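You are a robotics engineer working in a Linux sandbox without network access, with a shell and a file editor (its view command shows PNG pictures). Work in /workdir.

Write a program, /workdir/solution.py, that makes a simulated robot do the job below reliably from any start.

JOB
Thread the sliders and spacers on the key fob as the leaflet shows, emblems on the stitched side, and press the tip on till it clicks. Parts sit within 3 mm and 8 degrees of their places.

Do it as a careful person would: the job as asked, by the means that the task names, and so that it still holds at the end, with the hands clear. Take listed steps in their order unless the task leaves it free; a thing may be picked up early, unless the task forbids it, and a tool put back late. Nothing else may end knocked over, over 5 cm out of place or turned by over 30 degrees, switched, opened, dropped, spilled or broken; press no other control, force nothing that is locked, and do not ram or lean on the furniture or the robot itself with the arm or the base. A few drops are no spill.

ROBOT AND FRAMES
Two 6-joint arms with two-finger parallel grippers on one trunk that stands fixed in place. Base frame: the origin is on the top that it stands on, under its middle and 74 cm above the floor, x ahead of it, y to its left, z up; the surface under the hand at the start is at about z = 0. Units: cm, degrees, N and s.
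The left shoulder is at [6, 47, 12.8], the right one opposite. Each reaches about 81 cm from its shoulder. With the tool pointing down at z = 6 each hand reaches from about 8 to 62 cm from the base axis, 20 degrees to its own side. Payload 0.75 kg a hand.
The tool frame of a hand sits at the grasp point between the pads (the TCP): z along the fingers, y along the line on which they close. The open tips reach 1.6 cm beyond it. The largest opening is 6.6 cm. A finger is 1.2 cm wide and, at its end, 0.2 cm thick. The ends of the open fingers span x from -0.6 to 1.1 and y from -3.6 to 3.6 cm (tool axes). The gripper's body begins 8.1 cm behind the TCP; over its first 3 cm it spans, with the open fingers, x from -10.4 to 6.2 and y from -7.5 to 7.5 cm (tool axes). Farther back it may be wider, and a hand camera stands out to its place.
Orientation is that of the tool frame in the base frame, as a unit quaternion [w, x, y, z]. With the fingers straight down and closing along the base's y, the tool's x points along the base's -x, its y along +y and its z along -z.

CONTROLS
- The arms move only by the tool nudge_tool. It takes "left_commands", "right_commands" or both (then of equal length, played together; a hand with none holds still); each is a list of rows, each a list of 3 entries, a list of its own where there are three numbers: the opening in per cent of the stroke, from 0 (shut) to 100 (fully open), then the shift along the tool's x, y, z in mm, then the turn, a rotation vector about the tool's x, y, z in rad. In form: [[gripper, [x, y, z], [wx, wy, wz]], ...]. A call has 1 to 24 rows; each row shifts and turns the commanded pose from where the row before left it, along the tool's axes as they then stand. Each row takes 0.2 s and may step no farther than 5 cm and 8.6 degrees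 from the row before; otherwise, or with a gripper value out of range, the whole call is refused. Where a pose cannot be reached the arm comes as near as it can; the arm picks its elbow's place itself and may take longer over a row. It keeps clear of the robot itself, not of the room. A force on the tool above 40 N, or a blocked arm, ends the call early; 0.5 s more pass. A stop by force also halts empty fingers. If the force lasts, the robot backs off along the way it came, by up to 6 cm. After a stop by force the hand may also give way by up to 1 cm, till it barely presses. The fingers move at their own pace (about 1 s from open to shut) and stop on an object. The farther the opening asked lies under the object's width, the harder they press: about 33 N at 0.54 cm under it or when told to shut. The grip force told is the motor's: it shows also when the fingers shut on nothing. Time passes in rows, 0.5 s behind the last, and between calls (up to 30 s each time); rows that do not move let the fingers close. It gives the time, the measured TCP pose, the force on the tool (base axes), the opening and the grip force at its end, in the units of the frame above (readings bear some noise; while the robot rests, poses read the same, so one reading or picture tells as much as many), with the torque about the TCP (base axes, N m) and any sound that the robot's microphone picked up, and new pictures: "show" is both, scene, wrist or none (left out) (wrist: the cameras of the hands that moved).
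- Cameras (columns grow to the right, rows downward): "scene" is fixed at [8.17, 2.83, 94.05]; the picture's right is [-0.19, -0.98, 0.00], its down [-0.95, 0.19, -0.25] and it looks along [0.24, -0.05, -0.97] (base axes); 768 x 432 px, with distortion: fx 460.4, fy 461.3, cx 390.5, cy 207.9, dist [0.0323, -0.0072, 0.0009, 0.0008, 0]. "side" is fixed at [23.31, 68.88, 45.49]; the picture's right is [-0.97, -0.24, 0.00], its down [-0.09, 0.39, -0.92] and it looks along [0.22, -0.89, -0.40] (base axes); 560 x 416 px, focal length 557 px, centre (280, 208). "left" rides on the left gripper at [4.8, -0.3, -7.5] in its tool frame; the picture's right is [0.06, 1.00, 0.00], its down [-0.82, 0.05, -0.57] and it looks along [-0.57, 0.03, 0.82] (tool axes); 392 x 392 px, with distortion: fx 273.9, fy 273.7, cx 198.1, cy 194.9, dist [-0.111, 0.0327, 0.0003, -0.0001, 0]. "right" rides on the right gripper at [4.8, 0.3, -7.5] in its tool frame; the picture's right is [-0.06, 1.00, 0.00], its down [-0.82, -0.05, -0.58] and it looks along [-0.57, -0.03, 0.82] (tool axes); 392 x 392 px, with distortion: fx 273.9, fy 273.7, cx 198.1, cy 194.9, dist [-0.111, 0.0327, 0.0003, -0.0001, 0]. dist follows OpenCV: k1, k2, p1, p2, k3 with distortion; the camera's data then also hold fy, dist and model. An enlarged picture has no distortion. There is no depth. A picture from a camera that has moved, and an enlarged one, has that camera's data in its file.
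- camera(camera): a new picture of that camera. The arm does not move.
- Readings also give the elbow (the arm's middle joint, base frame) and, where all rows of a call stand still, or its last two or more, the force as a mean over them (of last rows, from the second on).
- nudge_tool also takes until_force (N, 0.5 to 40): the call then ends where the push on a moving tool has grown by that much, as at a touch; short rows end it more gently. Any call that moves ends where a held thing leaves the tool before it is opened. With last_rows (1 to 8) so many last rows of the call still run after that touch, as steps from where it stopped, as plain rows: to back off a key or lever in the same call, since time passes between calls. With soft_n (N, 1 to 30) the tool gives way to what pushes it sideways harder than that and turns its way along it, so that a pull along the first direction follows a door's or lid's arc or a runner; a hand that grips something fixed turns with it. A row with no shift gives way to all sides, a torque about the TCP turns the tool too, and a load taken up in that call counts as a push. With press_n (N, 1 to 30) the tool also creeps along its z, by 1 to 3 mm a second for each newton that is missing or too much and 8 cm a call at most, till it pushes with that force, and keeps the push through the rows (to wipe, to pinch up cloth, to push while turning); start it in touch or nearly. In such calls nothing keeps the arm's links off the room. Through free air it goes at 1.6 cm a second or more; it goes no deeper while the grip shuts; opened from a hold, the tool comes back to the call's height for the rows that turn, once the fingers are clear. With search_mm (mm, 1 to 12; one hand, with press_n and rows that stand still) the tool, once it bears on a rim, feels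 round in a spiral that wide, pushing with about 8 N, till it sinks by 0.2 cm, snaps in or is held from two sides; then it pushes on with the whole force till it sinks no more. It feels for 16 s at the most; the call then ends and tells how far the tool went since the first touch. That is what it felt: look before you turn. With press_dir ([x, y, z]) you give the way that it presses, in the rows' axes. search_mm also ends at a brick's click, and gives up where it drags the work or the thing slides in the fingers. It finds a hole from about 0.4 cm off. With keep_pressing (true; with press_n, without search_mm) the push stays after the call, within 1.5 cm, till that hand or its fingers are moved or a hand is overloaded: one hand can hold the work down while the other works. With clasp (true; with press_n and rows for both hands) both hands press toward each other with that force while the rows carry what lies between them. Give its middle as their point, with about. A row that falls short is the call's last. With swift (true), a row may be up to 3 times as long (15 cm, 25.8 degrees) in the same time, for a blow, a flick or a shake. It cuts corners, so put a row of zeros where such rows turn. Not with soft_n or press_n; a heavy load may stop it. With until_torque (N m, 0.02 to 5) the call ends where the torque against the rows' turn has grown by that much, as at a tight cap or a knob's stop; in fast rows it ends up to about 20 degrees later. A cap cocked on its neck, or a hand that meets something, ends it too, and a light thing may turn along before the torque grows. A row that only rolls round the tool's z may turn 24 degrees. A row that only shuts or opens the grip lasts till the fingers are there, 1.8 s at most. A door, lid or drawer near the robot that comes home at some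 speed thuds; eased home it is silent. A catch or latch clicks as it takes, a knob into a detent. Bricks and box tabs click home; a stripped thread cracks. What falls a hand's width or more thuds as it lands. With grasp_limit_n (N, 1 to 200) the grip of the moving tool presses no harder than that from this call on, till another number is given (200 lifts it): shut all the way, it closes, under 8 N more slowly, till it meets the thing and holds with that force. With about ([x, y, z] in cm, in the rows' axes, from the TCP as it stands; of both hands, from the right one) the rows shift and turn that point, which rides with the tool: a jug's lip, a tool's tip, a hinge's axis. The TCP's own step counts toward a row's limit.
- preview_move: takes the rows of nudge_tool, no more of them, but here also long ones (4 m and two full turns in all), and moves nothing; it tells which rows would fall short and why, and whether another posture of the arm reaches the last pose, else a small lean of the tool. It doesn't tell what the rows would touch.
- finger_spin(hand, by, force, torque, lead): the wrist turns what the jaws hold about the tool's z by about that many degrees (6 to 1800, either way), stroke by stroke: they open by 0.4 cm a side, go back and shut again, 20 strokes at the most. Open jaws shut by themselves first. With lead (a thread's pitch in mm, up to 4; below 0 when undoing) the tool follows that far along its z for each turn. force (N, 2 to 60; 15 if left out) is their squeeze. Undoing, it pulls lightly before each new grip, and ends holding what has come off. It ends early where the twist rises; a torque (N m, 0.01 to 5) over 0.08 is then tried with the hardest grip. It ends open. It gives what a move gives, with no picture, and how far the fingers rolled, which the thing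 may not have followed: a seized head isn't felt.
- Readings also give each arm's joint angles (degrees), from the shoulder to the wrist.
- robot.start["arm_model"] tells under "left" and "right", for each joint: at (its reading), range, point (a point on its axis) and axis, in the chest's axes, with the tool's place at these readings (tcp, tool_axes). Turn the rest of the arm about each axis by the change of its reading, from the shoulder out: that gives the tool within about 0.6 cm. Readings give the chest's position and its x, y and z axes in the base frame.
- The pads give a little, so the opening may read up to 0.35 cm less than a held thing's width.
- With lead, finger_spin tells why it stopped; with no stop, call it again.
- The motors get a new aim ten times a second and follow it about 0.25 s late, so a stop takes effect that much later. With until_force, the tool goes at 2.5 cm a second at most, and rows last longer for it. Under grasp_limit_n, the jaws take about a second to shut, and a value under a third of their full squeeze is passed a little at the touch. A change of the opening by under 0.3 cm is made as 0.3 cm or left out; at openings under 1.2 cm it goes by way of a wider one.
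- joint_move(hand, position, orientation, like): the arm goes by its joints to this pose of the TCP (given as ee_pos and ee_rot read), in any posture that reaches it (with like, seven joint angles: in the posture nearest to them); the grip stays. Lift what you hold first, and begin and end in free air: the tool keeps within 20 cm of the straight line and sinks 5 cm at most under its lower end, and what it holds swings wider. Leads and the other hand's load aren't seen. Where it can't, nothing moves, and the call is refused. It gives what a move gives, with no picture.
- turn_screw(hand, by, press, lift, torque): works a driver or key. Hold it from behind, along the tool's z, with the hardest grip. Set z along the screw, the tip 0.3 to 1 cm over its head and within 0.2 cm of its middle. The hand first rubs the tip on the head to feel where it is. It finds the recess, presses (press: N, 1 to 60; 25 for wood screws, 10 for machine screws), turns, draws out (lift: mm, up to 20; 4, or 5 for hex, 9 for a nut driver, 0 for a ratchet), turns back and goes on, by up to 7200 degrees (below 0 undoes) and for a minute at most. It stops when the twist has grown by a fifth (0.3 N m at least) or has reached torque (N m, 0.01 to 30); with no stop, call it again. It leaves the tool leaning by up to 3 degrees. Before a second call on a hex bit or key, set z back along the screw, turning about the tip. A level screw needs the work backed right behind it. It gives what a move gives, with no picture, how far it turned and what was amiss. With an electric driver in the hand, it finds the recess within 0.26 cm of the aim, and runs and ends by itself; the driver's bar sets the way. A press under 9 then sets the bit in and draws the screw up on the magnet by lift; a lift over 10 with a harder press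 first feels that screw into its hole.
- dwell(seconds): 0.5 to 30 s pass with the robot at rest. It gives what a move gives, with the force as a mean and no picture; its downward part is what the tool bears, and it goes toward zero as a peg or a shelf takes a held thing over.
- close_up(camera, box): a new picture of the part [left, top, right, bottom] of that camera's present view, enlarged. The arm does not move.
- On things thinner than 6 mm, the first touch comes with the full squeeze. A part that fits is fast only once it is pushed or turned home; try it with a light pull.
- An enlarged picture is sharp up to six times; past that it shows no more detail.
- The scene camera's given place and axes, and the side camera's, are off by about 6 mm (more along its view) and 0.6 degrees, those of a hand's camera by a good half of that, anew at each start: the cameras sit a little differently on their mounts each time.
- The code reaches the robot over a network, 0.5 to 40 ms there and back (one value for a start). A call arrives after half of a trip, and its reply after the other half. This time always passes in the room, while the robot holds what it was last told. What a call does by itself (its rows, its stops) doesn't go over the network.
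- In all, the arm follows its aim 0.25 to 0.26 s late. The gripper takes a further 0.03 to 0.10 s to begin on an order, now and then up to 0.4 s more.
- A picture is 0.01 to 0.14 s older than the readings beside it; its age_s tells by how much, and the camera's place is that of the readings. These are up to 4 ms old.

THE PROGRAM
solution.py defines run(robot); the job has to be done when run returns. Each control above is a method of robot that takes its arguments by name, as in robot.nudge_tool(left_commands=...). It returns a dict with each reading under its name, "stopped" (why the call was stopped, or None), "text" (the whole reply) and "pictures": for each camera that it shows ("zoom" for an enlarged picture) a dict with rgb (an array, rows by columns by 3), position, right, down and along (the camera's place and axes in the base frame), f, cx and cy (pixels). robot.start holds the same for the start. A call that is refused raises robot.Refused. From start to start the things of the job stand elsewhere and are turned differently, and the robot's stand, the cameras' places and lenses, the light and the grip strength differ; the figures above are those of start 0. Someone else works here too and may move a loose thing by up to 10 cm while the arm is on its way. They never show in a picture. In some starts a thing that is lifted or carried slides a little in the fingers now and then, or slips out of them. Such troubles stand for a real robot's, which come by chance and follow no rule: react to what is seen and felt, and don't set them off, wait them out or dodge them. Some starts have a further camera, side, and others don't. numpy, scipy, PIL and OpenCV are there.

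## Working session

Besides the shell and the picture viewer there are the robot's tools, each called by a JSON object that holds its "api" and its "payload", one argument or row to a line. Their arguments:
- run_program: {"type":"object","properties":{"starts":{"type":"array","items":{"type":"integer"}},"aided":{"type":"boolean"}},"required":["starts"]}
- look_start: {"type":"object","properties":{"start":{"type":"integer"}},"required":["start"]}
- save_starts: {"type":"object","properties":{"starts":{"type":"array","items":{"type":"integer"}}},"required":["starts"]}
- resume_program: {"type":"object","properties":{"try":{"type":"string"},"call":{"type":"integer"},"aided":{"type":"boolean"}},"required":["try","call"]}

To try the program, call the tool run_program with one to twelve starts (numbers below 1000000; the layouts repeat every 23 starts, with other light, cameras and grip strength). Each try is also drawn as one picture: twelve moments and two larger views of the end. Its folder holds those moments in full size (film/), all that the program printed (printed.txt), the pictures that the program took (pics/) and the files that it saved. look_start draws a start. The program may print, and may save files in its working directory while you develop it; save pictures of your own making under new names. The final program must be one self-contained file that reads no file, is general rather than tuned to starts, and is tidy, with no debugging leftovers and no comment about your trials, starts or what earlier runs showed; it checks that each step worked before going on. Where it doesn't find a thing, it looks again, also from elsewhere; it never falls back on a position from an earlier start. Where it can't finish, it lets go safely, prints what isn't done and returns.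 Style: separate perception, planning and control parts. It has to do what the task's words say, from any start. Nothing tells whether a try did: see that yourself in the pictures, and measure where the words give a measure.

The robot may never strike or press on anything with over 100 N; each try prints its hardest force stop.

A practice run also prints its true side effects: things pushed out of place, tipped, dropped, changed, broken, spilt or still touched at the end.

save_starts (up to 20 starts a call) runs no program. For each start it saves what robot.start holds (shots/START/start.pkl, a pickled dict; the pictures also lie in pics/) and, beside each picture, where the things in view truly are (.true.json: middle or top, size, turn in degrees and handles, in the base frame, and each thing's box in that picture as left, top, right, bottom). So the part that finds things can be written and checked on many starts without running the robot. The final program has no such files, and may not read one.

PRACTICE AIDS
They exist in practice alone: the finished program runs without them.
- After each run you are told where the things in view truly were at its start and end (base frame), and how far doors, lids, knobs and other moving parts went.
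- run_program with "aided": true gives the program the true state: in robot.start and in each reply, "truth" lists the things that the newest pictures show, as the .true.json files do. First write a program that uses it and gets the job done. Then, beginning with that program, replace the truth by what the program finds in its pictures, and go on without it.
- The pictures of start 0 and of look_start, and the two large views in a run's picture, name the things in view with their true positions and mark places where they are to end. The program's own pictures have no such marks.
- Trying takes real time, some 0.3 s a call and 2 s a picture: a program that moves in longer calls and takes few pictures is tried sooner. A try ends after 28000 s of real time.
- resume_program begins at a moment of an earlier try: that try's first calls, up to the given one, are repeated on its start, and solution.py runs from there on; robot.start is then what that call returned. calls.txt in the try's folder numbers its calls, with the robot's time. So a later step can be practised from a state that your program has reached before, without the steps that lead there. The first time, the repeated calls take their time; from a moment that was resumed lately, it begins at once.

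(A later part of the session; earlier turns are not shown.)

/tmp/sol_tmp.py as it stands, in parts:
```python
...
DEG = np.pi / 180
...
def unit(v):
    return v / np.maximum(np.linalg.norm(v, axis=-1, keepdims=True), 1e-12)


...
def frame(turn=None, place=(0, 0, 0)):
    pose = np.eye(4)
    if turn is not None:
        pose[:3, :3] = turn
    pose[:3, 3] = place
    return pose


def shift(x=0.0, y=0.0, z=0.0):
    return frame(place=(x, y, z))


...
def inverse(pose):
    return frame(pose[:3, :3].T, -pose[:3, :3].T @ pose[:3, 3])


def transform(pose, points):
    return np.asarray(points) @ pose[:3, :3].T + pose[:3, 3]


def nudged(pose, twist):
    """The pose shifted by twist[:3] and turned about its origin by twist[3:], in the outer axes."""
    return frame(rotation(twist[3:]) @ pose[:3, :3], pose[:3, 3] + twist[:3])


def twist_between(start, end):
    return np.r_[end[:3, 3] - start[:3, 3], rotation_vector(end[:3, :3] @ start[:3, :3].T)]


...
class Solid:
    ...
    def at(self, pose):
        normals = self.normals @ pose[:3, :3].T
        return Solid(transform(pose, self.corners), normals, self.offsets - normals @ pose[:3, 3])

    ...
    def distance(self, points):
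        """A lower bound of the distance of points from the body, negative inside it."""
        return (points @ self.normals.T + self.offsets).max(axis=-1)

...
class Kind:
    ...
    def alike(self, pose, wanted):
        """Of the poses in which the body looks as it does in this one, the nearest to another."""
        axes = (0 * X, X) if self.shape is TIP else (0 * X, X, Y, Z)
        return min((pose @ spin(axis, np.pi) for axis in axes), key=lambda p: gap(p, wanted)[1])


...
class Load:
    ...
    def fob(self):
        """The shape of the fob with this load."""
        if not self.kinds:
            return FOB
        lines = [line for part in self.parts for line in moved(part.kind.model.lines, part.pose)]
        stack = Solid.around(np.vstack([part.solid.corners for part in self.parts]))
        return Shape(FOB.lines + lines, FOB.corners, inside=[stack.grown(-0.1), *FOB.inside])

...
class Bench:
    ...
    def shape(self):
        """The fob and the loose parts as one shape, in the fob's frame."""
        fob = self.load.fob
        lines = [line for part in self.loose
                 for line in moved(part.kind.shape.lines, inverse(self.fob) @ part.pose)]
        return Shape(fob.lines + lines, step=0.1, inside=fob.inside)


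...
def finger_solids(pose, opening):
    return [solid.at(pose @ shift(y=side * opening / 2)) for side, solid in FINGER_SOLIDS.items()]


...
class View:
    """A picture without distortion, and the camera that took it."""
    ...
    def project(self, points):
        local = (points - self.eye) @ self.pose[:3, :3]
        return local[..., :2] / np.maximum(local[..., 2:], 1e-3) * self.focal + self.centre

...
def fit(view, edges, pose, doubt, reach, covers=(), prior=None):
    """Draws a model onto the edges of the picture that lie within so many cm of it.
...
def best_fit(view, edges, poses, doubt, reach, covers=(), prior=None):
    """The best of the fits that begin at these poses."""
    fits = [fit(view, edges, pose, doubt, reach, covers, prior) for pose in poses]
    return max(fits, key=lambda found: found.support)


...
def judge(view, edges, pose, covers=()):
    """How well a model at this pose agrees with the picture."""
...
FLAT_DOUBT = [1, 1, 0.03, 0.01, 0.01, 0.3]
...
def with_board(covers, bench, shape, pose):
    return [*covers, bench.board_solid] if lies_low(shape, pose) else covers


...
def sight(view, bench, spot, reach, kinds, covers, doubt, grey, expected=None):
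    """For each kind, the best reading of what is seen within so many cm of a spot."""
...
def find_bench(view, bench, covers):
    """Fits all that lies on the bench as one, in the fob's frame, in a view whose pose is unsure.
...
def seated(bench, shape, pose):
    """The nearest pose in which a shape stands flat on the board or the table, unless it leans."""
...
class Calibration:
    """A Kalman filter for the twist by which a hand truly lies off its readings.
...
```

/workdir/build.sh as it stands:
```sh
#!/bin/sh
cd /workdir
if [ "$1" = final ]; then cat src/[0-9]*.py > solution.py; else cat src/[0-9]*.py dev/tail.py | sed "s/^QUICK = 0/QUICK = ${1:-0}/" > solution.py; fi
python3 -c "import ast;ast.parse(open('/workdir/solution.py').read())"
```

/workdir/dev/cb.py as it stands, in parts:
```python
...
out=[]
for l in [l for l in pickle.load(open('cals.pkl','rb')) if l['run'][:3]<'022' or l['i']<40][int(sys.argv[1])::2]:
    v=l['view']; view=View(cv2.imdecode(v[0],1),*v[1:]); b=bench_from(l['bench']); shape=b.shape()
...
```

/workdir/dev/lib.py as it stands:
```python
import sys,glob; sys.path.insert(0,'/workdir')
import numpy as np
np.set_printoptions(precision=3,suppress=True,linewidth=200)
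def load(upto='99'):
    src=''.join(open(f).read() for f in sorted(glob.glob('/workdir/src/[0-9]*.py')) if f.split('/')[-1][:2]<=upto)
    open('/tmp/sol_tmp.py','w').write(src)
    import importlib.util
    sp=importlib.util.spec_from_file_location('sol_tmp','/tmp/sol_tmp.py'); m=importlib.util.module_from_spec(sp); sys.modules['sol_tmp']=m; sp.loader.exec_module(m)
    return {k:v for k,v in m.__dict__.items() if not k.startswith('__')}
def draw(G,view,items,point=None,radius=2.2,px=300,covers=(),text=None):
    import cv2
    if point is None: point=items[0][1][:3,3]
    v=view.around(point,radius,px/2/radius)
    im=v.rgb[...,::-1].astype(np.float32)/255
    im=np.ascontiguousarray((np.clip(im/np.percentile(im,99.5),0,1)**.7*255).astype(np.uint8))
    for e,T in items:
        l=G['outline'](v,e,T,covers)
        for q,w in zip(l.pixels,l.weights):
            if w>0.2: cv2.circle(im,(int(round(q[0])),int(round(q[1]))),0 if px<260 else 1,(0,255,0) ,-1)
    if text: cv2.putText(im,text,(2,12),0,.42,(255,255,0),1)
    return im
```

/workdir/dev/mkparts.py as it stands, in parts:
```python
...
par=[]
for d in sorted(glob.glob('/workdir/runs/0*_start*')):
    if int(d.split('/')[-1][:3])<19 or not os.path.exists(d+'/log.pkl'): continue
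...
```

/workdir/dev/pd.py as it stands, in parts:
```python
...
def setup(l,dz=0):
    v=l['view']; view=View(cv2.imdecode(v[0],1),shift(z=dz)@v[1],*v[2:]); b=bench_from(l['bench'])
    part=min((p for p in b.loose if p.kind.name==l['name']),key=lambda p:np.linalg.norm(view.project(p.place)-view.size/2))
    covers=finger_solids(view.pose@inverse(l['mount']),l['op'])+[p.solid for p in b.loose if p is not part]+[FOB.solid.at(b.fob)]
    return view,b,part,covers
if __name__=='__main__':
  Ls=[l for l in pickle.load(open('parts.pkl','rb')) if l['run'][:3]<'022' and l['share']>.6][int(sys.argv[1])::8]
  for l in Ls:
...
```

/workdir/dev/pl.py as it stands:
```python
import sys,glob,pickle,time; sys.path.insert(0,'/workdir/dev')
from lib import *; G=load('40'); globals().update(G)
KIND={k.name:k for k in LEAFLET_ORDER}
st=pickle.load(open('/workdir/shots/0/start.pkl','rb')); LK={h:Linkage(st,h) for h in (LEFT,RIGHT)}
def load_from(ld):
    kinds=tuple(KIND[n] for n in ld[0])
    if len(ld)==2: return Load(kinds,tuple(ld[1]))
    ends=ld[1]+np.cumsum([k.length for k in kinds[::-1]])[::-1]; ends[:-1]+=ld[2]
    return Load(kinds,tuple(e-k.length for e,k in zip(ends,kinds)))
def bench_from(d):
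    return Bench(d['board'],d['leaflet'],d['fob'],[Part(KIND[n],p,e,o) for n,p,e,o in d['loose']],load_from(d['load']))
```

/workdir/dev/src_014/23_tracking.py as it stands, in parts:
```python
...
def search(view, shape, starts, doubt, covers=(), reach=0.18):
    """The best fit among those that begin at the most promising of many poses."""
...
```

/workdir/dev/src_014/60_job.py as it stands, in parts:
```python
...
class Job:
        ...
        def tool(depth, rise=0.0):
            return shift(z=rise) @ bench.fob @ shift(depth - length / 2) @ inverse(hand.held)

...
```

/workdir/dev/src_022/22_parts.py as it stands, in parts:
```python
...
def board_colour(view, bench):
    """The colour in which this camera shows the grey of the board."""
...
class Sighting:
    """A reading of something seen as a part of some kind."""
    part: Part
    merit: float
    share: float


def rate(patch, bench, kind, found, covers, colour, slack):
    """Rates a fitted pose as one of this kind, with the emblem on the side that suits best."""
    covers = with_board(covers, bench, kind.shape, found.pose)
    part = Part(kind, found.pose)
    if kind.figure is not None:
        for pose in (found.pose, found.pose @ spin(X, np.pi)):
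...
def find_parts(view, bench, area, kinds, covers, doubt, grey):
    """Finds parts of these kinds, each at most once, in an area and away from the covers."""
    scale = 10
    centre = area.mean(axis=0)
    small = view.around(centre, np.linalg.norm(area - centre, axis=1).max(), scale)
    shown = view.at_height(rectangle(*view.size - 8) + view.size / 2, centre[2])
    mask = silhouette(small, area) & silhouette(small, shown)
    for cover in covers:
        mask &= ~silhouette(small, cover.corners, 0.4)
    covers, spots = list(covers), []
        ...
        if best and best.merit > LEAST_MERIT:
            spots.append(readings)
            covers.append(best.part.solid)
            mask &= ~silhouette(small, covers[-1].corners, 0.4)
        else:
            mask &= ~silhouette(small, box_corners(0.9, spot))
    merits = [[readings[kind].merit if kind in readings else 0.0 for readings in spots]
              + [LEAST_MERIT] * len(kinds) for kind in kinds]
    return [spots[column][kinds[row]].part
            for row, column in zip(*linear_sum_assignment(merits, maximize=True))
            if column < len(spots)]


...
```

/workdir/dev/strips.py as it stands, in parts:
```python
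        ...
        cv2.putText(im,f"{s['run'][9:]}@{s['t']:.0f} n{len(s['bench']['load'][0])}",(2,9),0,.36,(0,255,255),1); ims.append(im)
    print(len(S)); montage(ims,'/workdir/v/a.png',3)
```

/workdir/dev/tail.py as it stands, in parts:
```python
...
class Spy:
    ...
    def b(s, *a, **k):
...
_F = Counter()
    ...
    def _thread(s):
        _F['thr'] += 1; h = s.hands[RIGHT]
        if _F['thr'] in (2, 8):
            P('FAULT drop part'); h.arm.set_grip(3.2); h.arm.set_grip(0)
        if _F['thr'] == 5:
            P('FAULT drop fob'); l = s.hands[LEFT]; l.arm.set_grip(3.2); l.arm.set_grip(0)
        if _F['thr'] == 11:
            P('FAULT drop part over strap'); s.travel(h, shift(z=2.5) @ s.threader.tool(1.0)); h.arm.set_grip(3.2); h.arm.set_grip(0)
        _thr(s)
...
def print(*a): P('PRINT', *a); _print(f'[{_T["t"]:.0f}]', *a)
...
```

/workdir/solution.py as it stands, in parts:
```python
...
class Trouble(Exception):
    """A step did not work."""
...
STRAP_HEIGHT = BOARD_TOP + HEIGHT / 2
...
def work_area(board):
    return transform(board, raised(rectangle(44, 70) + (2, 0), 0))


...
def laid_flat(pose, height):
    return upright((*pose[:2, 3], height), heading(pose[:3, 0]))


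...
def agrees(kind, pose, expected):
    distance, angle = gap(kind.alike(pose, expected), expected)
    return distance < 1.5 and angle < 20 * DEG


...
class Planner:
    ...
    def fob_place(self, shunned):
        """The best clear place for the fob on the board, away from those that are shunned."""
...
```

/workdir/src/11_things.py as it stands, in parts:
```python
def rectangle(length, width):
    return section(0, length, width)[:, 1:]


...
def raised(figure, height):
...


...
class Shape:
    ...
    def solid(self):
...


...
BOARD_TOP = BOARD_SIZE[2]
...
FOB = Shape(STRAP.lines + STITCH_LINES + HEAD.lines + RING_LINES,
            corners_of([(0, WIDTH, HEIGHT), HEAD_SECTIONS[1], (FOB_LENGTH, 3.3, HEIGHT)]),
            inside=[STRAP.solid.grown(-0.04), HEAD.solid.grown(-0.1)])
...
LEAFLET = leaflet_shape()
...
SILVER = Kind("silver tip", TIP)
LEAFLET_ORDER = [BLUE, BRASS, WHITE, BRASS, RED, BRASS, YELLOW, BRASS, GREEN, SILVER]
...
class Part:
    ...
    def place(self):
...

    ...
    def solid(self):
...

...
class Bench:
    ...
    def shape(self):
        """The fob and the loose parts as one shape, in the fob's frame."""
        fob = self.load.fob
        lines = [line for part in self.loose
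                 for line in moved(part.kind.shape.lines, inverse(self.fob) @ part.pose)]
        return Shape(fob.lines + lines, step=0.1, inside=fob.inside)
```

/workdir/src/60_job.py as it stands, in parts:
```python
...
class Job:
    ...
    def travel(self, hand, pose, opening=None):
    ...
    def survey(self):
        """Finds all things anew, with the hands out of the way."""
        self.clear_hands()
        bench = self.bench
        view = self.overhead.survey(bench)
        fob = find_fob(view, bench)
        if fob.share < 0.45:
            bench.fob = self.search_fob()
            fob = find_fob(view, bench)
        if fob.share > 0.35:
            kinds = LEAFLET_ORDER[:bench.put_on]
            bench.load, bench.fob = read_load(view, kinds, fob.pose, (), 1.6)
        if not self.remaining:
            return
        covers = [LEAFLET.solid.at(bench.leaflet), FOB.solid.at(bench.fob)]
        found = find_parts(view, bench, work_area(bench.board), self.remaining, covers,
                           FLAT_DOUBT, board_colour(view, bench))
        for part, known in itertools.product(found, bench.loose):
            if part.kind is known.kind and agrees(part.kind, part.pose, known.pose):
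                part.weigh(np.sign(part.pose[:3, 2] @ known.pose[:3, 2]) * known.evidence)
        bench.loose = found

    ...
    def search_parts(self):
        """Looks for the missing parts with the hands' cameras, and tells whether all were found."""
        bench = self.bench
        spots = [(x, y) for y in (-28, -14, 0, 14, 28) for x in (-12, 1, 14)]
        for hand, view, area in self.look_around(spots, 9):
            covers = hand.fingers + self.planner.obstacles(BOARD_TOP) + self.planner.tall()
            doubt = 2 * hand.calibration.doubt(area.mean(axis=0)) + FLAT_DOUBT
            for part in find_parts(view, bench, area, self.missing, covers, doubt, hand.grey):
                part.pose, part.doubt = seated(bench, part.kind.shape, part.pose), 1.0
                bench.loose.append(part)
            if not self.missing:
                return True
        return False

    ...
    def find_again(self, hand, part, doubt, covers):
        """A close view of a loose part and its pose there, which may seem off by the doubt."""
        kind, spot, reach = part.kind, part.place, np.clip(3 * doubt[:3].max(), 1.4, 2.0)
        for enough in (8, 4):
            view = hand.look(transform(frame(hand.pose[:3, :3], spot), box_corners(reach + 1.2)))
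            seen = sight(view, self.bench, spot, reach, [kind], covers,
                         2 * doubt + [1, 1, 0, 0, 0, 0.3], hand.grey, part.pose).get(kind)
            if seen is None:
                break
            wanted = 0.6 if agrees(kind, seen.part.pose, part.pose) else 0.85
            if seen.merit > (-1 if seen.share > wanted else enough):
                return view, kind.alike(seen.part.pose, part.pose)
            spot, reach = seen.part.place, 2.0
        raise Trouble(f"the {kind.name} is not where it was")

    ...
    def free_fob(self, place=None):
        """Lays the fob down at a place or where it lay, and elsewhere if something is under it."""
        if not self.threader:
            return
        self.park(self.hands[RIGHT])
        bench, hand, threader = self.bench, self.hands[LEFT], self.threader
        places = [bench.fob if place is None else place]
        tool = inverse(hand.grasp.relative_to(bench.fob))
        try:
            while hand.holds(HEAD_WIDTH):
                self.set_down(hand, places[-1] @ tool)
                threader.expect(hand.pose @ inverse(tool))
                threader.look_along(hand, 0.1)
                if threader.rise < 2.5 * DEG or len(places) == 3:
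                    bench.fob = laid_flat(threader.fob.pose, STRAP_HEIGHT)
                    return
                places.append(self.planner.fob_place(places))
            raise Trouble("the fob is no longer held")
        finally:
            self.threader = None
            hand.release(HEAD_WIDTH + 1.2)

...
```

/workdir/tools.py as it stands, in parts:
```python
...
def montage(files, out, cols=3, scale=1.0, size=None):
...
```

```bash
cd /workdir/dev; cat > pd2.py <<'EOF'
from pd import *
sys.path.insert(0,'/workdir'); from tools import montage
P={(l['run'],l['i']):l for l in pickle.load(open('parts.pkl','rb'))}; ims=[]
for key in [('020_start250',27),('021_start252',36),('021_start271',16),('019_start236',4)]:
    l=P[key]; view,b,part,covers=setup(l); kind=part.kind
    doubt=np.array([.25,.25,.2,.015,.015,.015])
    seen=sight(view,b,part.place,1.4,[kind],covers,2*doubt+[1,1,0,0,0,.3],np.ones(3),part.pose).get(kind)
    pose=kind.alike(seen.part.pose,part.pose); hiding=with_board(covers,b,kind.shape,seated(b,kind.shape,pose))
    f=fit(view,kind.shape.fine,pose,np.repeat([.6,.15],3),.1,hiding)
    ray=unit(pose[:3,3]-view.eye)
    g=best_fit(view,kind.shape.fine,[shift(*d*ray)@pose for d in (0,-.6,.6,-1.2,1.2)],np.repeat([.6,.15],3),.1,hiding)
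    for x in (f,g): ims.append(draw(G,view,[(kind.shape.fine,x.pose)],pose[:3,3],1.7,320,hiding,text=f'{key[0][-3:]} {x.share:.2f} dz {x.pose[2,3]-part.pose[2,3]:.2f} tilt {np.arccos(np.abs(x.pose[2,:3]).max())/DEG:.1f}'))
montage(ims,'/workdir/v/a.png',4)
EOF
OMP_NUM_THREADS=1 python3 pd2.py; cd ..; grep -n "L27 \|L28 " runs/020_start250/events.txt | cut -c1-170 | head; grep -n "L36 " runs/021_start252/events.txt | cut -c1-170 | head -5
```

```text
141:[238 L27 c186]    sight brass spacer merit 6.6 share 0.95 [-0.04  0.17 -0.01] [ 0.6 -0.9  1.3] reach 1.4
142:[238 L27 c186]    learn r moved hand [ 0.05 -0.11 -0.03] [-0.2  0.1 -0.1] thing [-0.01  0.02  0.  ] [ 0.  -0.   0.6] err [-0.1 -1.1  0.1] [ 0.   1.9 -0.7]
143:[238 L27 c186] TAKE right lean 0 open 2.2 cost 0.0 brass spacer [22.9   4.45  1.95]
144:[241 L27 c189]    settle r 2 tries [0.02 0.06 0.07]
145:[244 L27 c192]    settle r 2 tries [-0.02 -0.1  -0.08]
146:[245 L27 c193]    close 0.8 0.69 33.3
147:[247 L28 c195]    track 0.96 len 3.9 [ 0.01 -0.05 -0.01] [-1.2  0.  -0.2] chi 0.2
148:[247 L28 c195] SET_DOWN right
149:[255 L28 c202]    settle r 2 tries [-0.01 -0.03 -0.11]
187:[328 L36 c249]    sight brass spacer merit 6.6 share 0.95 [ 0.12  0.16 -0.23] [ 0.6 -1.3  0.5] reach 1.6
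188:[328 L36 c249]    learn r moved hand [-0.02 -0.01 -0.01] [0.1 0.  0. ] thing [0.1  0.02 0.  ] [-0. -0.  0.] err [-0.56 -1.49  0.18] [ 0.3 -0.7  1.2]
189:[328 L36 c249] HOLD_FOB
```

View /workdir/v/a.png

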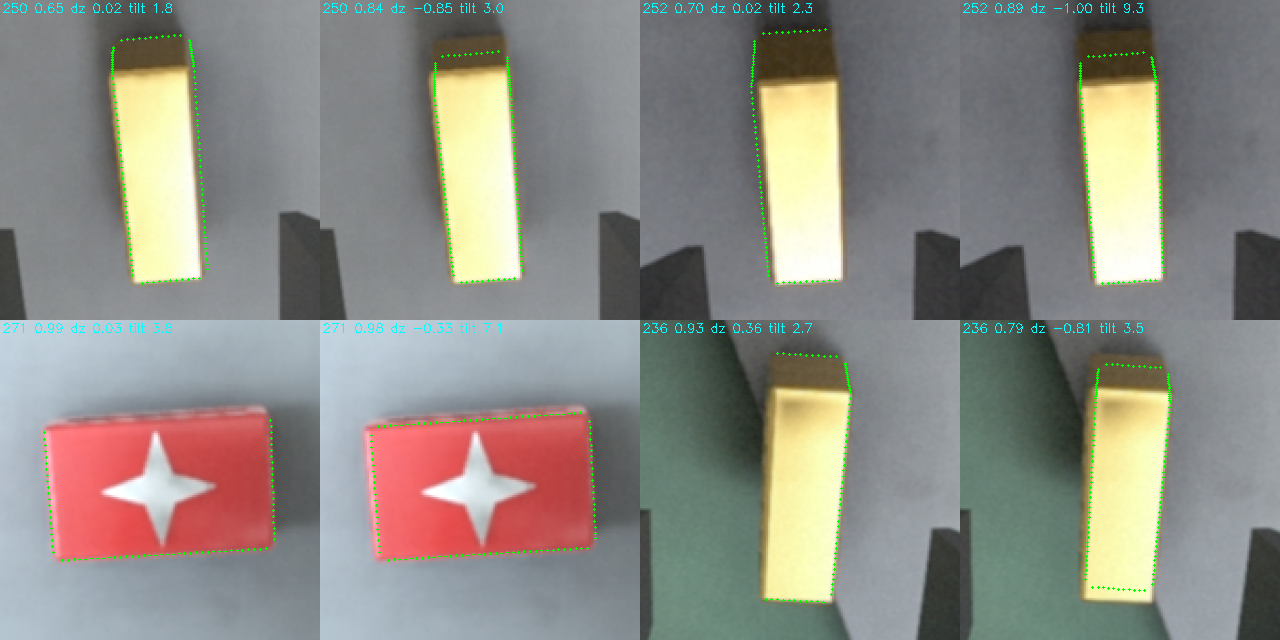

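```bash
cd /workdir/dev; cat > cb2.py <<'EOF'
from pl import *
sys.path.insert(0,'/workdir'); from tools import montage
l=[l for l in pickle.load(open('cals.pkl','rb')) if l['run']=='022_start310' and l['i']==19][0]
v=l['view']; view=View(cv2.imdecode(v[0],1),*v[1:]); b=bench_from(l['bench']); shape=b.shape()
covers=finger_solids(view.pose@inverse(l['mount']),l['op'])
f=find_bench(view,b,covers); mid=shift(9); print(f.support,twist_between(b.fob@mid,f.pose@mid))
rs=np.random.default_rng(1); R=[]
for i in range(150):
    g=fit(view,shape.fine,nudged(f.pose@mid,rs.normal(size=6)*[.3,.5,1,.04,.04,.01])@inverse(mid),np.repeat([2,.1],3),.6,covers); R.append(g)
R.sort(key=lambda g:-g.support)
for g in R[:60:4]: print(round(g.support,1),twist_between(b.fob@mid,g.pose@mid))
montage([draw(G,view,[(shape.fine,x.pose)],transform(x.pose,9*X),17,650,covers) for x in (f,R[0])],'/workdir/v/a.png',2)
EOF
OMP_NUM_THREADS=1 python3 cb2.py
```

```text
40.67563791918957 [-0.144  1.05  -1.011  0.07  -0.02  -0.048]
41.0 [-0.126  1.082 -1.066  0.072 -0.024 -0.05 ]
40.7 [-0.128  1.081 -1.068  0.073 -0.023 -0.05 ]
39.6 [-0.144  1.101 -1.136  0.075 -0.019 -0.049]
39.1 [-0.138  0.861 -0.489  0.047 -0.028 -0.049]
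37.5 [-0.127  1.023 -1.089  0.128 -0.069 -0.051]
37.5 [-0.252  0.892 -0.447  0.04  -0.057 -0.059]
37.2 [-0.141  0.899 -0.477  0.02  -0.011 -0.05 ]
36.3 [-0.187  0.926 -0.384  0.011 -0.026 -0.053]
36.1 [-0.152  1.25  -1.369  0.05   0.012 -0.048]
35.9 [-0.15   0.854 -0.5    0.049 -0.028 -0.05 ]
35.6 [-0.34   1.35  -1.358  0.019 -0.005 -0.054]
35.5 [-0.261  1.102 -0.877  0.052 -0.063 -0.064]
35.4 [-0.276  1.126 -0.99   0.058 -0.062 -0.065]
35.2 [-0.281  1.12  -1.002  0.06  -0.059 -0.064]
35.1 [-0.285  1.005 -0.911  0.113 -0.102 -0.064]
```

View /workdir/v/a.png

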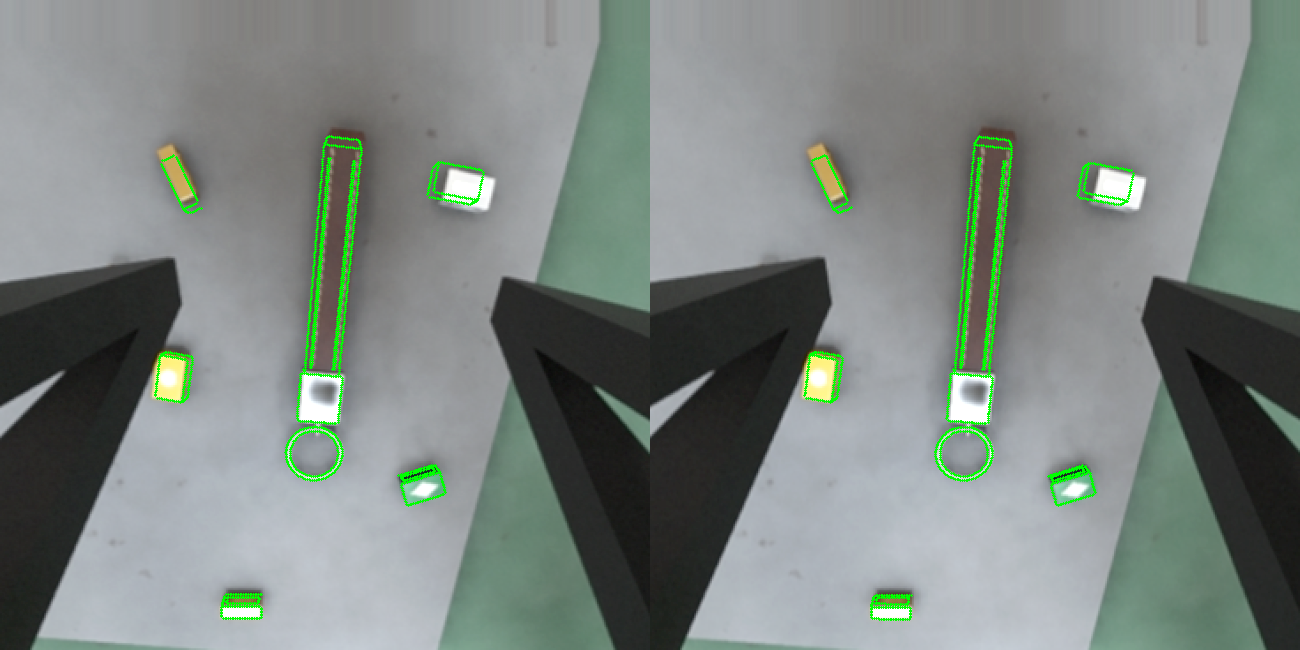

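```bash
cd /workdir; python3 - <<'EOF'
p='src/11_things.py'; s=open(p).read()
s=s.replace('''        """The fob and the loose parts as one shape, in the fob's frame."""
        fob = self.load.fob
        lines = [line for part in self.loose
''','''        """The fob and the well known loose parts as one shape, in the fob's frame."""
        fob = self.load.fob
        lines = [line for part in self.loose if part.doubt < 0.2
''')
open(p,'w').write(s)
p='src/22_parts.py'; s=open(p).read()
s=s.replace('''    merit: float
    share: float

''','''    merit: float
    share: float

    @property
    def credence(self):
        """The merit in a close view, where nearly all edges of a real part are matched."""
        return self.merit + 20 * (self.share - (0.6 if self.part.kind is SILVER else 0.8))

''')
s=s.replace('''    """Finds parts of these kinds, each at most once, in an area and away from the covers."""''','''    """Sights parts of these kinds, each at most once, in an area and away from the covers."""''')
s=s.replace("    return [spots[column][kinds[row]].part\n","    return [spots[column][kinds[row]]\n")
open(p,'w').write(s)
EOF
cd dev; cat > sp.py <<'EOF'
from pl import *
runs=sorted(glob.glob('/workdir/runs/022_start*'))[int(sys.argv[1])::2]
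for d in runs:
    L=pickle.load(open(d+'/log.pkl','rb')); ev=L['events']; n=0
    for i,l in enumerate(L['looks']):
        if l['tag'] not in('search_parts','calibrate') or l['draw'] or l['bench']['fob'] is None: continue
        n+=1
        if n>20: break
        view=View(*l['view']); b=bench_from(l['bench']); pose=view.pose@inverse(l['mount'])
        spots=transform(b.board,raised([(x,y) for y in (-28,-14,0,14,28) for x in (-12,1,14)],BOARD_TOP/2))
        spot=min(spots,key=lambda p:np.linalg.norm(view.project(p)-view.size/2)); area=raised(rectangle(18,18),0)+spot
        covers=finger_solids(pose,l['op'])+[FOB.solid.at(b.fob),LEAFLET.solid.at(b.leaflet)]
        T=[t for t in (L['surveys'][min(range(len(L['surveys'])),key=lambda k:abs(L['surveys'][k]['t']-[e[0] for e in ev if e[1]<=i+1][-1]))]['truth'] or [])]
        for s in find_parts(view,b,area,LEAFLET_ORDER,covers,2*np.array([.3,.3,.3,.02,.02,.02])+FLAT_DOUBT,board_colour(view,b)):
            k=s.part.kind.name.split()[0]
            dist=min([np.linalg.norm(np.array(t['centre'])-s.part.place) for t in T if t['name'].startswith(k)] or [99])
            known=min([np.linalg.norm(p.place-s.part.place) for p in b.loose if p.kind is s.part.kind] or [99])
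            print(d[-3:],i+1,k,'%.1f %.2f %.1f'%(s.merit,s.share,s.credence),'%.1f %.1f'%(dist,known),'%.1f'%FOB.solid.at(b.fob).distance(s.part.place),s.part.place.round(1),flush=True)
EOF
export OMP_NUM_THREADS=1; (timeout 550 python3 sp.py 0 > /tmp/a0 2>&1 & sleep 2; timeout 550 python3 sp.py 1 > /tmp/a1 2>&1; wait); cat /tmp/a0 /tmp/a1 > /tmp/a; wc -l /tmp/a; echo REAL; awk '($7<2.8||$8<2.8)' /tmp/a | sort -k6,6n | head -22; echo GHOST;  awk '!($7<2.8||$8<2.8)' /tmp/a | sort -k6,6nr | head -22
```

```text
135 /tmp/a
REAL
304 75 brass 2.2 0.53 -3.2 0.8 0.6 12.7 [46.8 -7.   1.5]
310 10 white 3.3 0.59 -0.9 2.8 1.8 19.2 [53.8 -9.4  0.9]
304 76 yellow 5.0 0.55 0.0 0.7 0.3 17.1 [ 51.3 -11.    0.9]
304 55 silver 2.7 0.50 0.8 2.8 2.7 10.2 [ 31.8 -26.1   2.4]
312 10 white 5.4 0.59 1.2 1.2 2.0 8.4 [ 39.5 -14.    2.5]
300 96 silver 3.7 0.55 2.6 1.7 1.2 9.9 [ 30.9 -14.6   1.9]
312 7 brass 4.6 0.70 2.6 0.9 1.8 18.7 [ 51.  -16.7   0.9]
314 6 silver 3.8 0.56 3.0 2.1 2.5 11.3 [ 30.5 -27.    1.9]
304 57 silver 4.1 0.60 4.2 2.1 2.0 10.3 [ 30.9 -26.2   2.4]
304 71 silver 4.4 0.64 5.1 0.6 0.4 9.0 [ 29.4 -25.1   2.2]
312 141 brass 2.0 0.96 5.2 1.2 99.0 -0.5 [32.4 -5.8  2. ]
304 8 silver 4.8 0.63 5.5 2.1 2.0 10.7 [ 30.9 -26.3   2.1]
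300 106 brass 4.2 0.89 5.9 1.6 99.0 -0.1 [34.7 -4.5  2. ]
308 8 silver 6.1 0.60 6.1 1.7 2.0 11.0 [ 30.4 -13.1   2.8]
310 10 brass 5.7 0.82 6.1 2.7 1.8 13.8 [ 48.1 -18.6   1.9]
312 10 brass 5.9 0.81 6.2 1.0 1.7 18.4 [ 50.7 -16.9   1.2]
304 76 brass 5.3 0.85 6.3 0.9 0.7 12.8 [46.9 -6.8  1.7]
310 12 brass 7.0 0.80 7.0 2.6 5.9 7.6 [42.4 -1.1  2. ]
312 10 yellow 6.5 0.82 7.0 1.2 1.5 9.4 [42.  -4.9  1.1]
304 9 white 8.3 0.75 7.3 1.8 2.0 10.0 [ 43.7 -19.8   2.6]
304 73 white 8.1 0.77 7.5 1.3 1.2 8.5 [ 42.7 -18.4   3. ]
304 10 brass 7.5 0.80 7.6 1.3 1.5 8.8 [ 42.7 -12.2   1.9]
GHOST
306 9 red 10.2 0.73 8.8 3.5 99.0 12.5 [44.1 -8.6  2.2]
308 85 silver 2.7 0.86 7.8 13.8 13.6 21.3 [ 22.9 -23.9   0.4]
300 97 white 3.3 0.94 6.1 31.7 99.0 21.9 [ 49.4 -26.4   0.7]
310 12 red 4.8 0.87 6.1 17.0 99.0 -0.0 [34.8 -1.5  1.7]
300 102 silver 2.3 0.78 5.8 12.7 14.0 21.7 [ 24.1 -26.4   0.6]
312 5 white 2.2 0.95 5.3 22.2 21.6 22.1 [ 22.7 -27.7   0.6]
306 85 white 2.3 0.92 4.7 27.8 99.0 21.8 [ 20.6 -29.2   0.8]
306 96 white 2.3 0.91 4.5 27.7 99.0 21.8 [ 20.7 -29.2   0.7]
308 77 white 2.7 0.89 4.5 25.9 99.0 21.3 [ 22.5 -23.9   0.6]
300 112 white 2.3 0.90 4.4 25.7 99.0 20.3 [ 23.8 -26.4   0.3]
306 103 white 2.3 0.90 4.4 27.9 99.0 21.8 [ 20.6 -29.2   0.6]
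306 81 white 2.3 0.91 4.4 27.8 99.0 21.8 [ 20.6 -29.2   0.6]
306 89 white 2.3 0.90 4.4 27.8 99.0 21.9 [ 20.7 -29.3   0.6]
306 92 white 2.3 0.90 4.4 27.8 99.0 21.8 [ 20.7 -29.2   0.7]
306 100 white 2.2 0.90 4.3 27.9 99.0 21.8 [ 20.7 -29.2   0.5]
300 104 white 2.3 0.88 4.0 31.6 99.0 21.8 [ 49.4 -26.3   0.6]
308 97 white 1.5 0.90 3.5 26.0 99.0 21.7 [ 23.  -24.3   0.6]
314 7 white 3.0 0.81 3.2 24.8 25.1 23.2 [ 49.7 -39.    2. ]
300 7 white 2.9 0.80 3.0 46.7 47.6 23.3 [ 50.7 -27.6   0.9]
304 56 white 2.7 0.81 2.8 20.8 21.2 22.5 [ 50.8 -37.9   0.6]
304 7 white 3.0 0.79 2.8 21.0 21.4 23.1 [ 49.9 -38.5   2. ]
308 105 white 2.4 0.78 2.0 25.8 99.0 21.3 [ 22.5 -23.9   0.6]
```

```bash
cd /workdir/dev; cat > pd3.py <<'EOF'
from pd import *
sys.path.insert(0,'/workdir'); from tools import montage
P={(l['run'],l['i']):l for l in pickle.load(open('parts.pkl','rb'))}; ims=[]
for a in sys.argv[1:]:
    key=(a.split(':')[0],int(a.split(':')[1]))
    l=P[key]; view,b,part,covers=setup(l); kind=part.kind
    C=Calibration(LK[l['h']],l['reading']); C.state,C.spread=l['cal']
    doubt=np.hypot(C.doubt(part.place),[part.doubt]*2+[0]*4); print(doubt)
    seen=sight(view,b,part.place,1.4,[kind],covers,2*doubt+[1,1,0,0,0,.3],np.ones(3),part.pose).get(kind)
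    pose=kind.alike(seen.part.pose,part.pose); hiding=with_board(covers,b,kind.shape,seated(b,kind.shape,pose))
    f=fit(view,kind.shape.fine,pose,np.repeat([.6,.15],3),.1,hiding)
    print(twist_between(part.pose,pose),twist_between(part.pose,f.pose),np.sqrt(np.diag(f.noise)))
    for x in (judge(view,kind.shape.fine,part.pose,hiding),judge(view,kind.shape.fine,pose,hiding),f): ims.append(draw(G,view,[(kind.shape.fine,x.pose)],pose[:3,3],1.9,320,hiding,text=f'{key[1]} {x.share:.2f} dz {x.pose[2,3]-part.pose[2,3]:.2f} tilt {np.arccos(np.abs(x.pose[2,:3]).max())/DEG:.1f}'))
montage(ims,'/workdir/v/a.png',3)
EOF
OMP_NUM_THREADS=1 python3 pd3.py 021_start263:21 021_start263:26 021_start263:34
```

```text
[0.383 0.376 0.309 0.019 0.019 0.021]
[-0.254 -0.203 -0.797 -0.001 -0.001 -0.007] [-0.22  -0.206 -0.837 -0.005 -0.002 -0.011] [0.089 0.03  0.117 0.064 0.033 0.047]
[0.357 0.357 0.155 0.018 0.017 0.021]
[-1.284 -0.63  -0.214 -0.018  1.406 -0.025] [-1.269 -0.629 -0.232 -0.016  1.399 -0.02 ] [0.107 0.038 0.155 0.062 0.03  0.048]
[0.373 0.352 0.25  0.02  0.018 0.021]
[-0.684 -0.867 -0.877 -0.01   0.041  0.014] [-0.642 -0.879 -0.929 -0.016  0.042  0.01 ] [0.085 0.034 0.119 0.061 0.032 0.043]
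```

View /workdir/v/a.png

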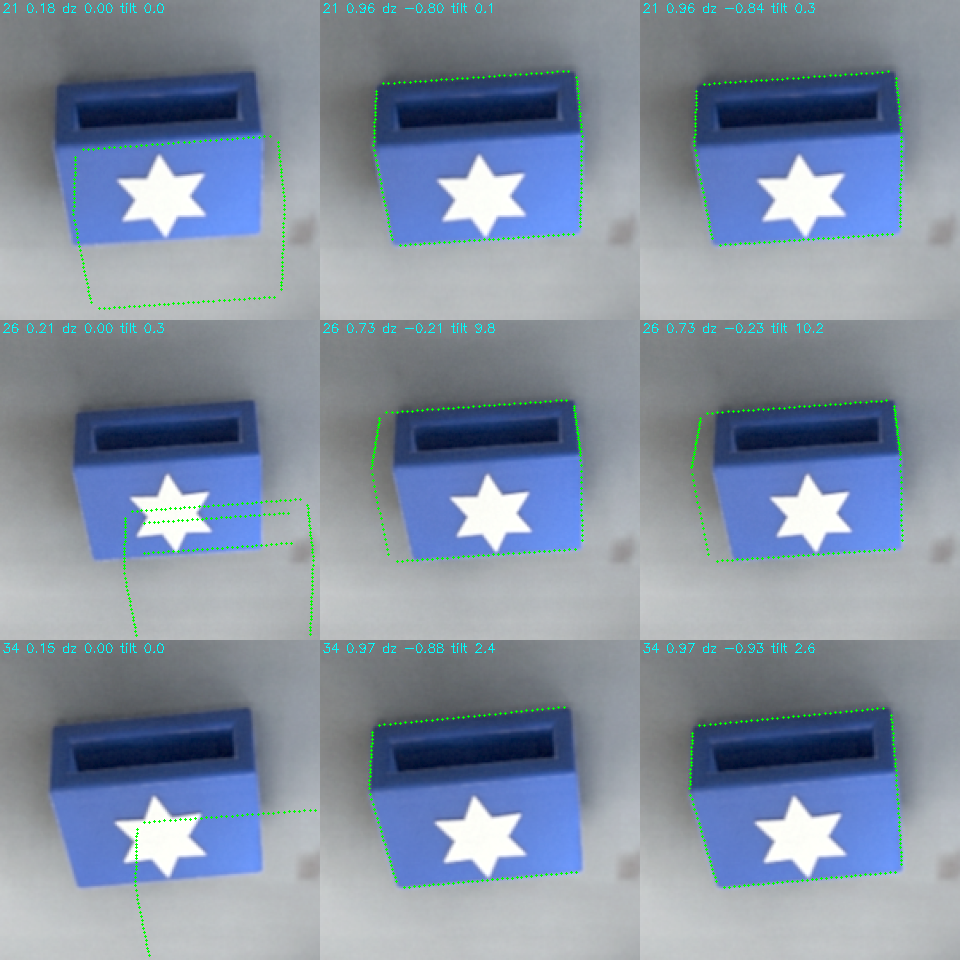

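```bash
cd /workdir; cat > dev/grasps.py <<'EOF'
import re,glob,sys,numpy as np
np.set_printoptions(precision=2,suppress=True,linewidth=200)
rows=[]
for f in sorted(glob.glob('/workdir/runs/0*_start*/events.txt')):
    run=f.split('/')[-2]
    if run[:3] not in sys.argv[1:]: continue
    L=open(f).read().split('\n'); state=None
    for l in L:
        m=re.search(r'learn . moved hand \[(.*?)\]',l)
        if m: mv=np.array(m[1].split(),float)
        if '] TAKE' in l: state=l
        m=re.search(r'L(\d+) .*track (\S+) len \S+ \[(.*?)\] \[(.*?)\] chi (\S+)',l)
        if m and state:
            rows.append((run,m[1],state.split('] ')[1][5:60],mv,float(m[2]),np.array(m[3].split(),float),np.array(m[4].split(),float),float(m[5]))); state=None
D=np.array([np.linalg.norm(r[5]) for r in rows]); M=np.array([np.linalg.norm(r[3]) for r in rows])
print(len(rows),'offset',np.percentile(D,[50,90,99,100]),'correction',np.percentile(M,[50,90,99,100]))
for i in np.argsort(-D)[:14]: print(*rows[i])
print()
for i in np.argsort(-M)[:8]: print(*rows[i])
EOF
python3 dev/grasps.py 019 020 021
```

```text
431 offset [0.09 0.18 0.32 0.37] correction [0.17 0.35 0.66 1.14]
021_start260 5 left lean -1 open 3.7 cost 0.0 blue slider [43.22  5.35 [ 0.12  0.19 -0.05] 0.98 [0.08 0.01 0.36] [-0.4  1.3  0.1] 5.1
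019_start230 21 left lean 25 open 2.8 cost 0.0 yellow slider [40.24  8. [-0.12 -0.34  0.63] 0.89 [ 0.   -0.33 -0.14] [1.1 0.1 0.1] 3.1
021_start254 8 left lean 0 open 3.7 cost 0.0 white slider [49.99 18.49 [ 0.28 -0.06 -0.14] 0.92 [-0.24  0.01 -0.24] [-0.  -3.3  0.7] 5.3
019_start230 27 right lean 12 open 3.7 cost 0.0 green slider [24.01  8. [ 0.1  -0.07  0.08] 0.9 [-0.09  0.    0.32] [-0.2  0.1  0. ] 3.9
020_start247 11 left lean 11 open 3.7 cost 0.0 brass spacer [34.68 19.4 [ 0.22 -0.07  0.32] 0.98 [0.27 0.02 0.18] [ 0.7  4.2 -0.2] 5.3
020_start245 5 right lean 12 open 2.2 cost 0.0 brass spacer [36.97  1. [-0.05 -0.42 -0.07] 0.97 [-0.01  0.21  0.24] [ 2.5 -0.4 -0.2] 4.4
020_start251 48 right lean 28 open 3.7 cost 0.2 red slider [36.4  -2.   [0.12 0.04 0.15] 0.94 [-0.23 -0.    0.21] [-0.1 -1.  -0.2] 3.1
021_start254 14 left lean 12 open 2.8 cost 0.0 yellow slider [47.34 10. [0.1  0.08 0.01] 0.98 [ 0.01 -0.22  0.22] [ 1.8 -0.5  0.5] 4.3
020_start247 18 left lean -1 open 3.7 cost 0.0 brass spacer [48.18 13.5 [-0.14 -0.    0.06] 0.98 [0.26 0.   0.13] [ 0.2  4.7 -0.3] 4.5
019_start232 22 left lean -20 open 2.8 cost 0.0 yellow slider [46.59 22 [-0.02  0.08 -0.15] 0.99 [-0.   -0.06  0.26] [ 0.7  0.4 -0.3] 2.3
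020_start247 8 left lean -0 open 2.8 cost 0.0 white slider [38.86 14.0 [-0.08  0.17 -0.33] 0.93 [ 0.02 -0.16  0.19] [ 1.1  0.  -0.2] 2.6
020_start247 27 left lean -20 open 2.8 cost 0.0 green slider [34.75 24. [-0.29  0.23 -0.35] 0.96 [-0.01 -0.18  0.17] [0.2 0.3 1. ] 2.6
021_start265 17 left lean 25 open 3.7 cost 0.0 yellow slider [44.46 -0. [ 0.2   0.05 -0.04] 0.96 [ 0.05 -0.01  0.24] [0.9 1.4 0.1] 2.4
021_start265 20 left lean 12 open 3.7 cost 0.0 green slider [32.61 22.5 [-0.07 -0.16  0.24] 0.93 [-0.14 -0.    0.2 ] [-1.   0.7  0.6] 2.2

021_start263 35 right lean 28 open 3.7 cost 0.7 blue slider [24.83 -4.3 [0.62 0.68 0.68] 0.94 [ 0.19 -0.01 -0.14] [-0.1  1.  -0.2] 1.5
020_start246 29 right lean 29 open 3.7 cost 0.2 brass spacer [ 36.54 -1 [ 0.69 -0.25 -0.14] 0.97 [-0.   -0.01  0.09] [ 0.3  0.2 -0. ] 0.4
019_start230 21 left lean 25 open 2.8 cost 0.0 yellow slider [40.24  8. [-0.12 -0.34  0.63] 0.89 [ 0.   -0.33 -0.14] [1.1 0.1 0.1] 3.1
019_start233 57 right lean 28 open 3.7 cost 0.1 white slider [27.33 -8. [0.37 0.41 0.4 ] 0.85 [-0.04 -0.01  0.04] [-0.7 -0.4  0.3] 0.3
019_start236 31 right lean 27 open 3.7 cost 0.1 blue slider [ 43.33 -10 [-0.45 -0.07 -0.48] 0.92 [-0.11 -0.    0.15] [-0.5  1.9  0.1] 1.3
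020_start249 30 right lean 28 open 3.7 cost 0.2 blue slider [26.69  2.7 [0.3  0.25 0.52] 0.94 [-0.02 -0.   -0.03] [ 0.2  1.9 -0.4] 0.3
020_start245 12 left lean 24 open 3.7 cost 0.0 brass spacer [29.5  16.5 [-0.23  0.07 -0.52] 0.98 [-0.1   0.02  0.05] [ 0.1  0.7 -0.6] 0.5
021_start263 41 right lean 28 open 3.7 cost 0.0 brass spacer [40.08 -5. [-0.5  -0.04 -0.2 ] 0.95 [0.16 0.01 0.1 ] [ 0.4 -0.9 -0.3] 1.5
```

```bash
cd /workdir; python3 - <<'EOF'
p='src/60_job.py'; s=open(p).read()
s=s.replace('''        found = find_parts(view, bench, work_area(bench.board), self.remaining, covers,
                           FLAT_DOUBT, board_colour(view, bench))
''','''        found = [seen.part for seen in find_parts(
            view, bench, work_area(bench.board), self.remaining, covers, FLAT_DOUBT,
            board_colour(view, bench))]
''')
s=s.replace('''            for part in find_parts(view, bench, area, self.missing, covers, doubt, hand.grey):
                part.pose, part.doubt = seated(bench, part.kind.shape, part.pose), 1.0
                bench.loose.append(part)
''','''            for seen in find_parts(view, bench, area, self.missing, covers, doubt, hand.grey):
                part = seen.part
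                apart = FOB.solid.at(bench.fob).distance(part.place) > 0.3
                if apart and min(seen.merit, seen.credence) > 4:
                    part.pose, part.doubt = seated(bench, part.kind.shape, part.pose), 1.0
                    bench.loose.append(part)
''')
s=s.replace('''        """A close view of a loose part and its pose there, which may seem off by the doubt."""
        kind, spot, reach = part.kind, part.place, np.clip(3 * doubt[:3].max(), 1.4, 2.0)
        for enough in (8, 4):
''','''        """A close view of a loose part and its pose there, which may seem off by the doubt.

        A sighting that is not clear, or not as expected, gets a second look that is centred on it.
        """
        kind, spot, reach = part.kind, part.place, np.clip(3 * doubt[:3].max(), 1.4, 2.0)
        for enough in (5, 0):
''')
s=s.replace('''            wanted = 0.6 if agrees(kind, seen.part.pose, part.pose) else 0.85
            if seen.merit > (-1 if seen.share > wanted else enough):
''','''            if seen.credence > enough + 5 * (not agrees(kind, seen.part.pose, part.pose)):
''')
s=s.replace('''                    bench.fob = laid_flat(threader.fob.pose, STRAP_HEIGHT)
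                    return
                places.append(self.planner.fob_place(places))
            raise Trouble("the fob is no longer held")
''','''                    bench.fob = laid_flat(threader.fob.pose, STRAP_HEIGHT)
                    break
                places.append(self.planner.fob_place(places))
''')
open(p,'w').write(s)
p='dev/tail.py'; s=open(p).read()
s=s.replace("if _F['thr'] == 11:\n            P('FAULT drop part over strap'); s.travel(h, shift(z=2.5) @ s.threader.tool(1.0))","if _F['thr'] == 11:\n            P('FAULT drop part before strap'); s.travel(h, s.threader.tool(-0.3))")
open(p,'w').write(s)
EOF
./build.sh 1; python3 dev/lint.py solution.py | head -30
```

```text
undefined []
unused []
attrs ['as_matrix', 'as_rotvec', 'close_up', 'cycle', 'deepcopy', 'default_rng', 'elements', 'equations', 'format_exc', 'from_euler', 'from_matrix', 'from_quat', 'multivariate_normal', 'nudge_tool', 'process_time', 'product', 'time', 'write']
long [352, 451, 591, 652, 692, 703, 741, 782, 1003, 1017, 1254, 1321, 1560, 1576, 1672, 1694, 1733, 1827, 1875, 1951, 2392, 2598, 2600, 2610, 2626, 2629, 2632, 2636, 2638, 2640, 2641, 2643, 2645, 2651, 2653, 2655, 2661, 2662, 2668, 2671, 2672, 2676, 2677, 2678, 2680, 2682, 2684, 2690, 2692, 2696, 2707, 2716, 2726]
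```

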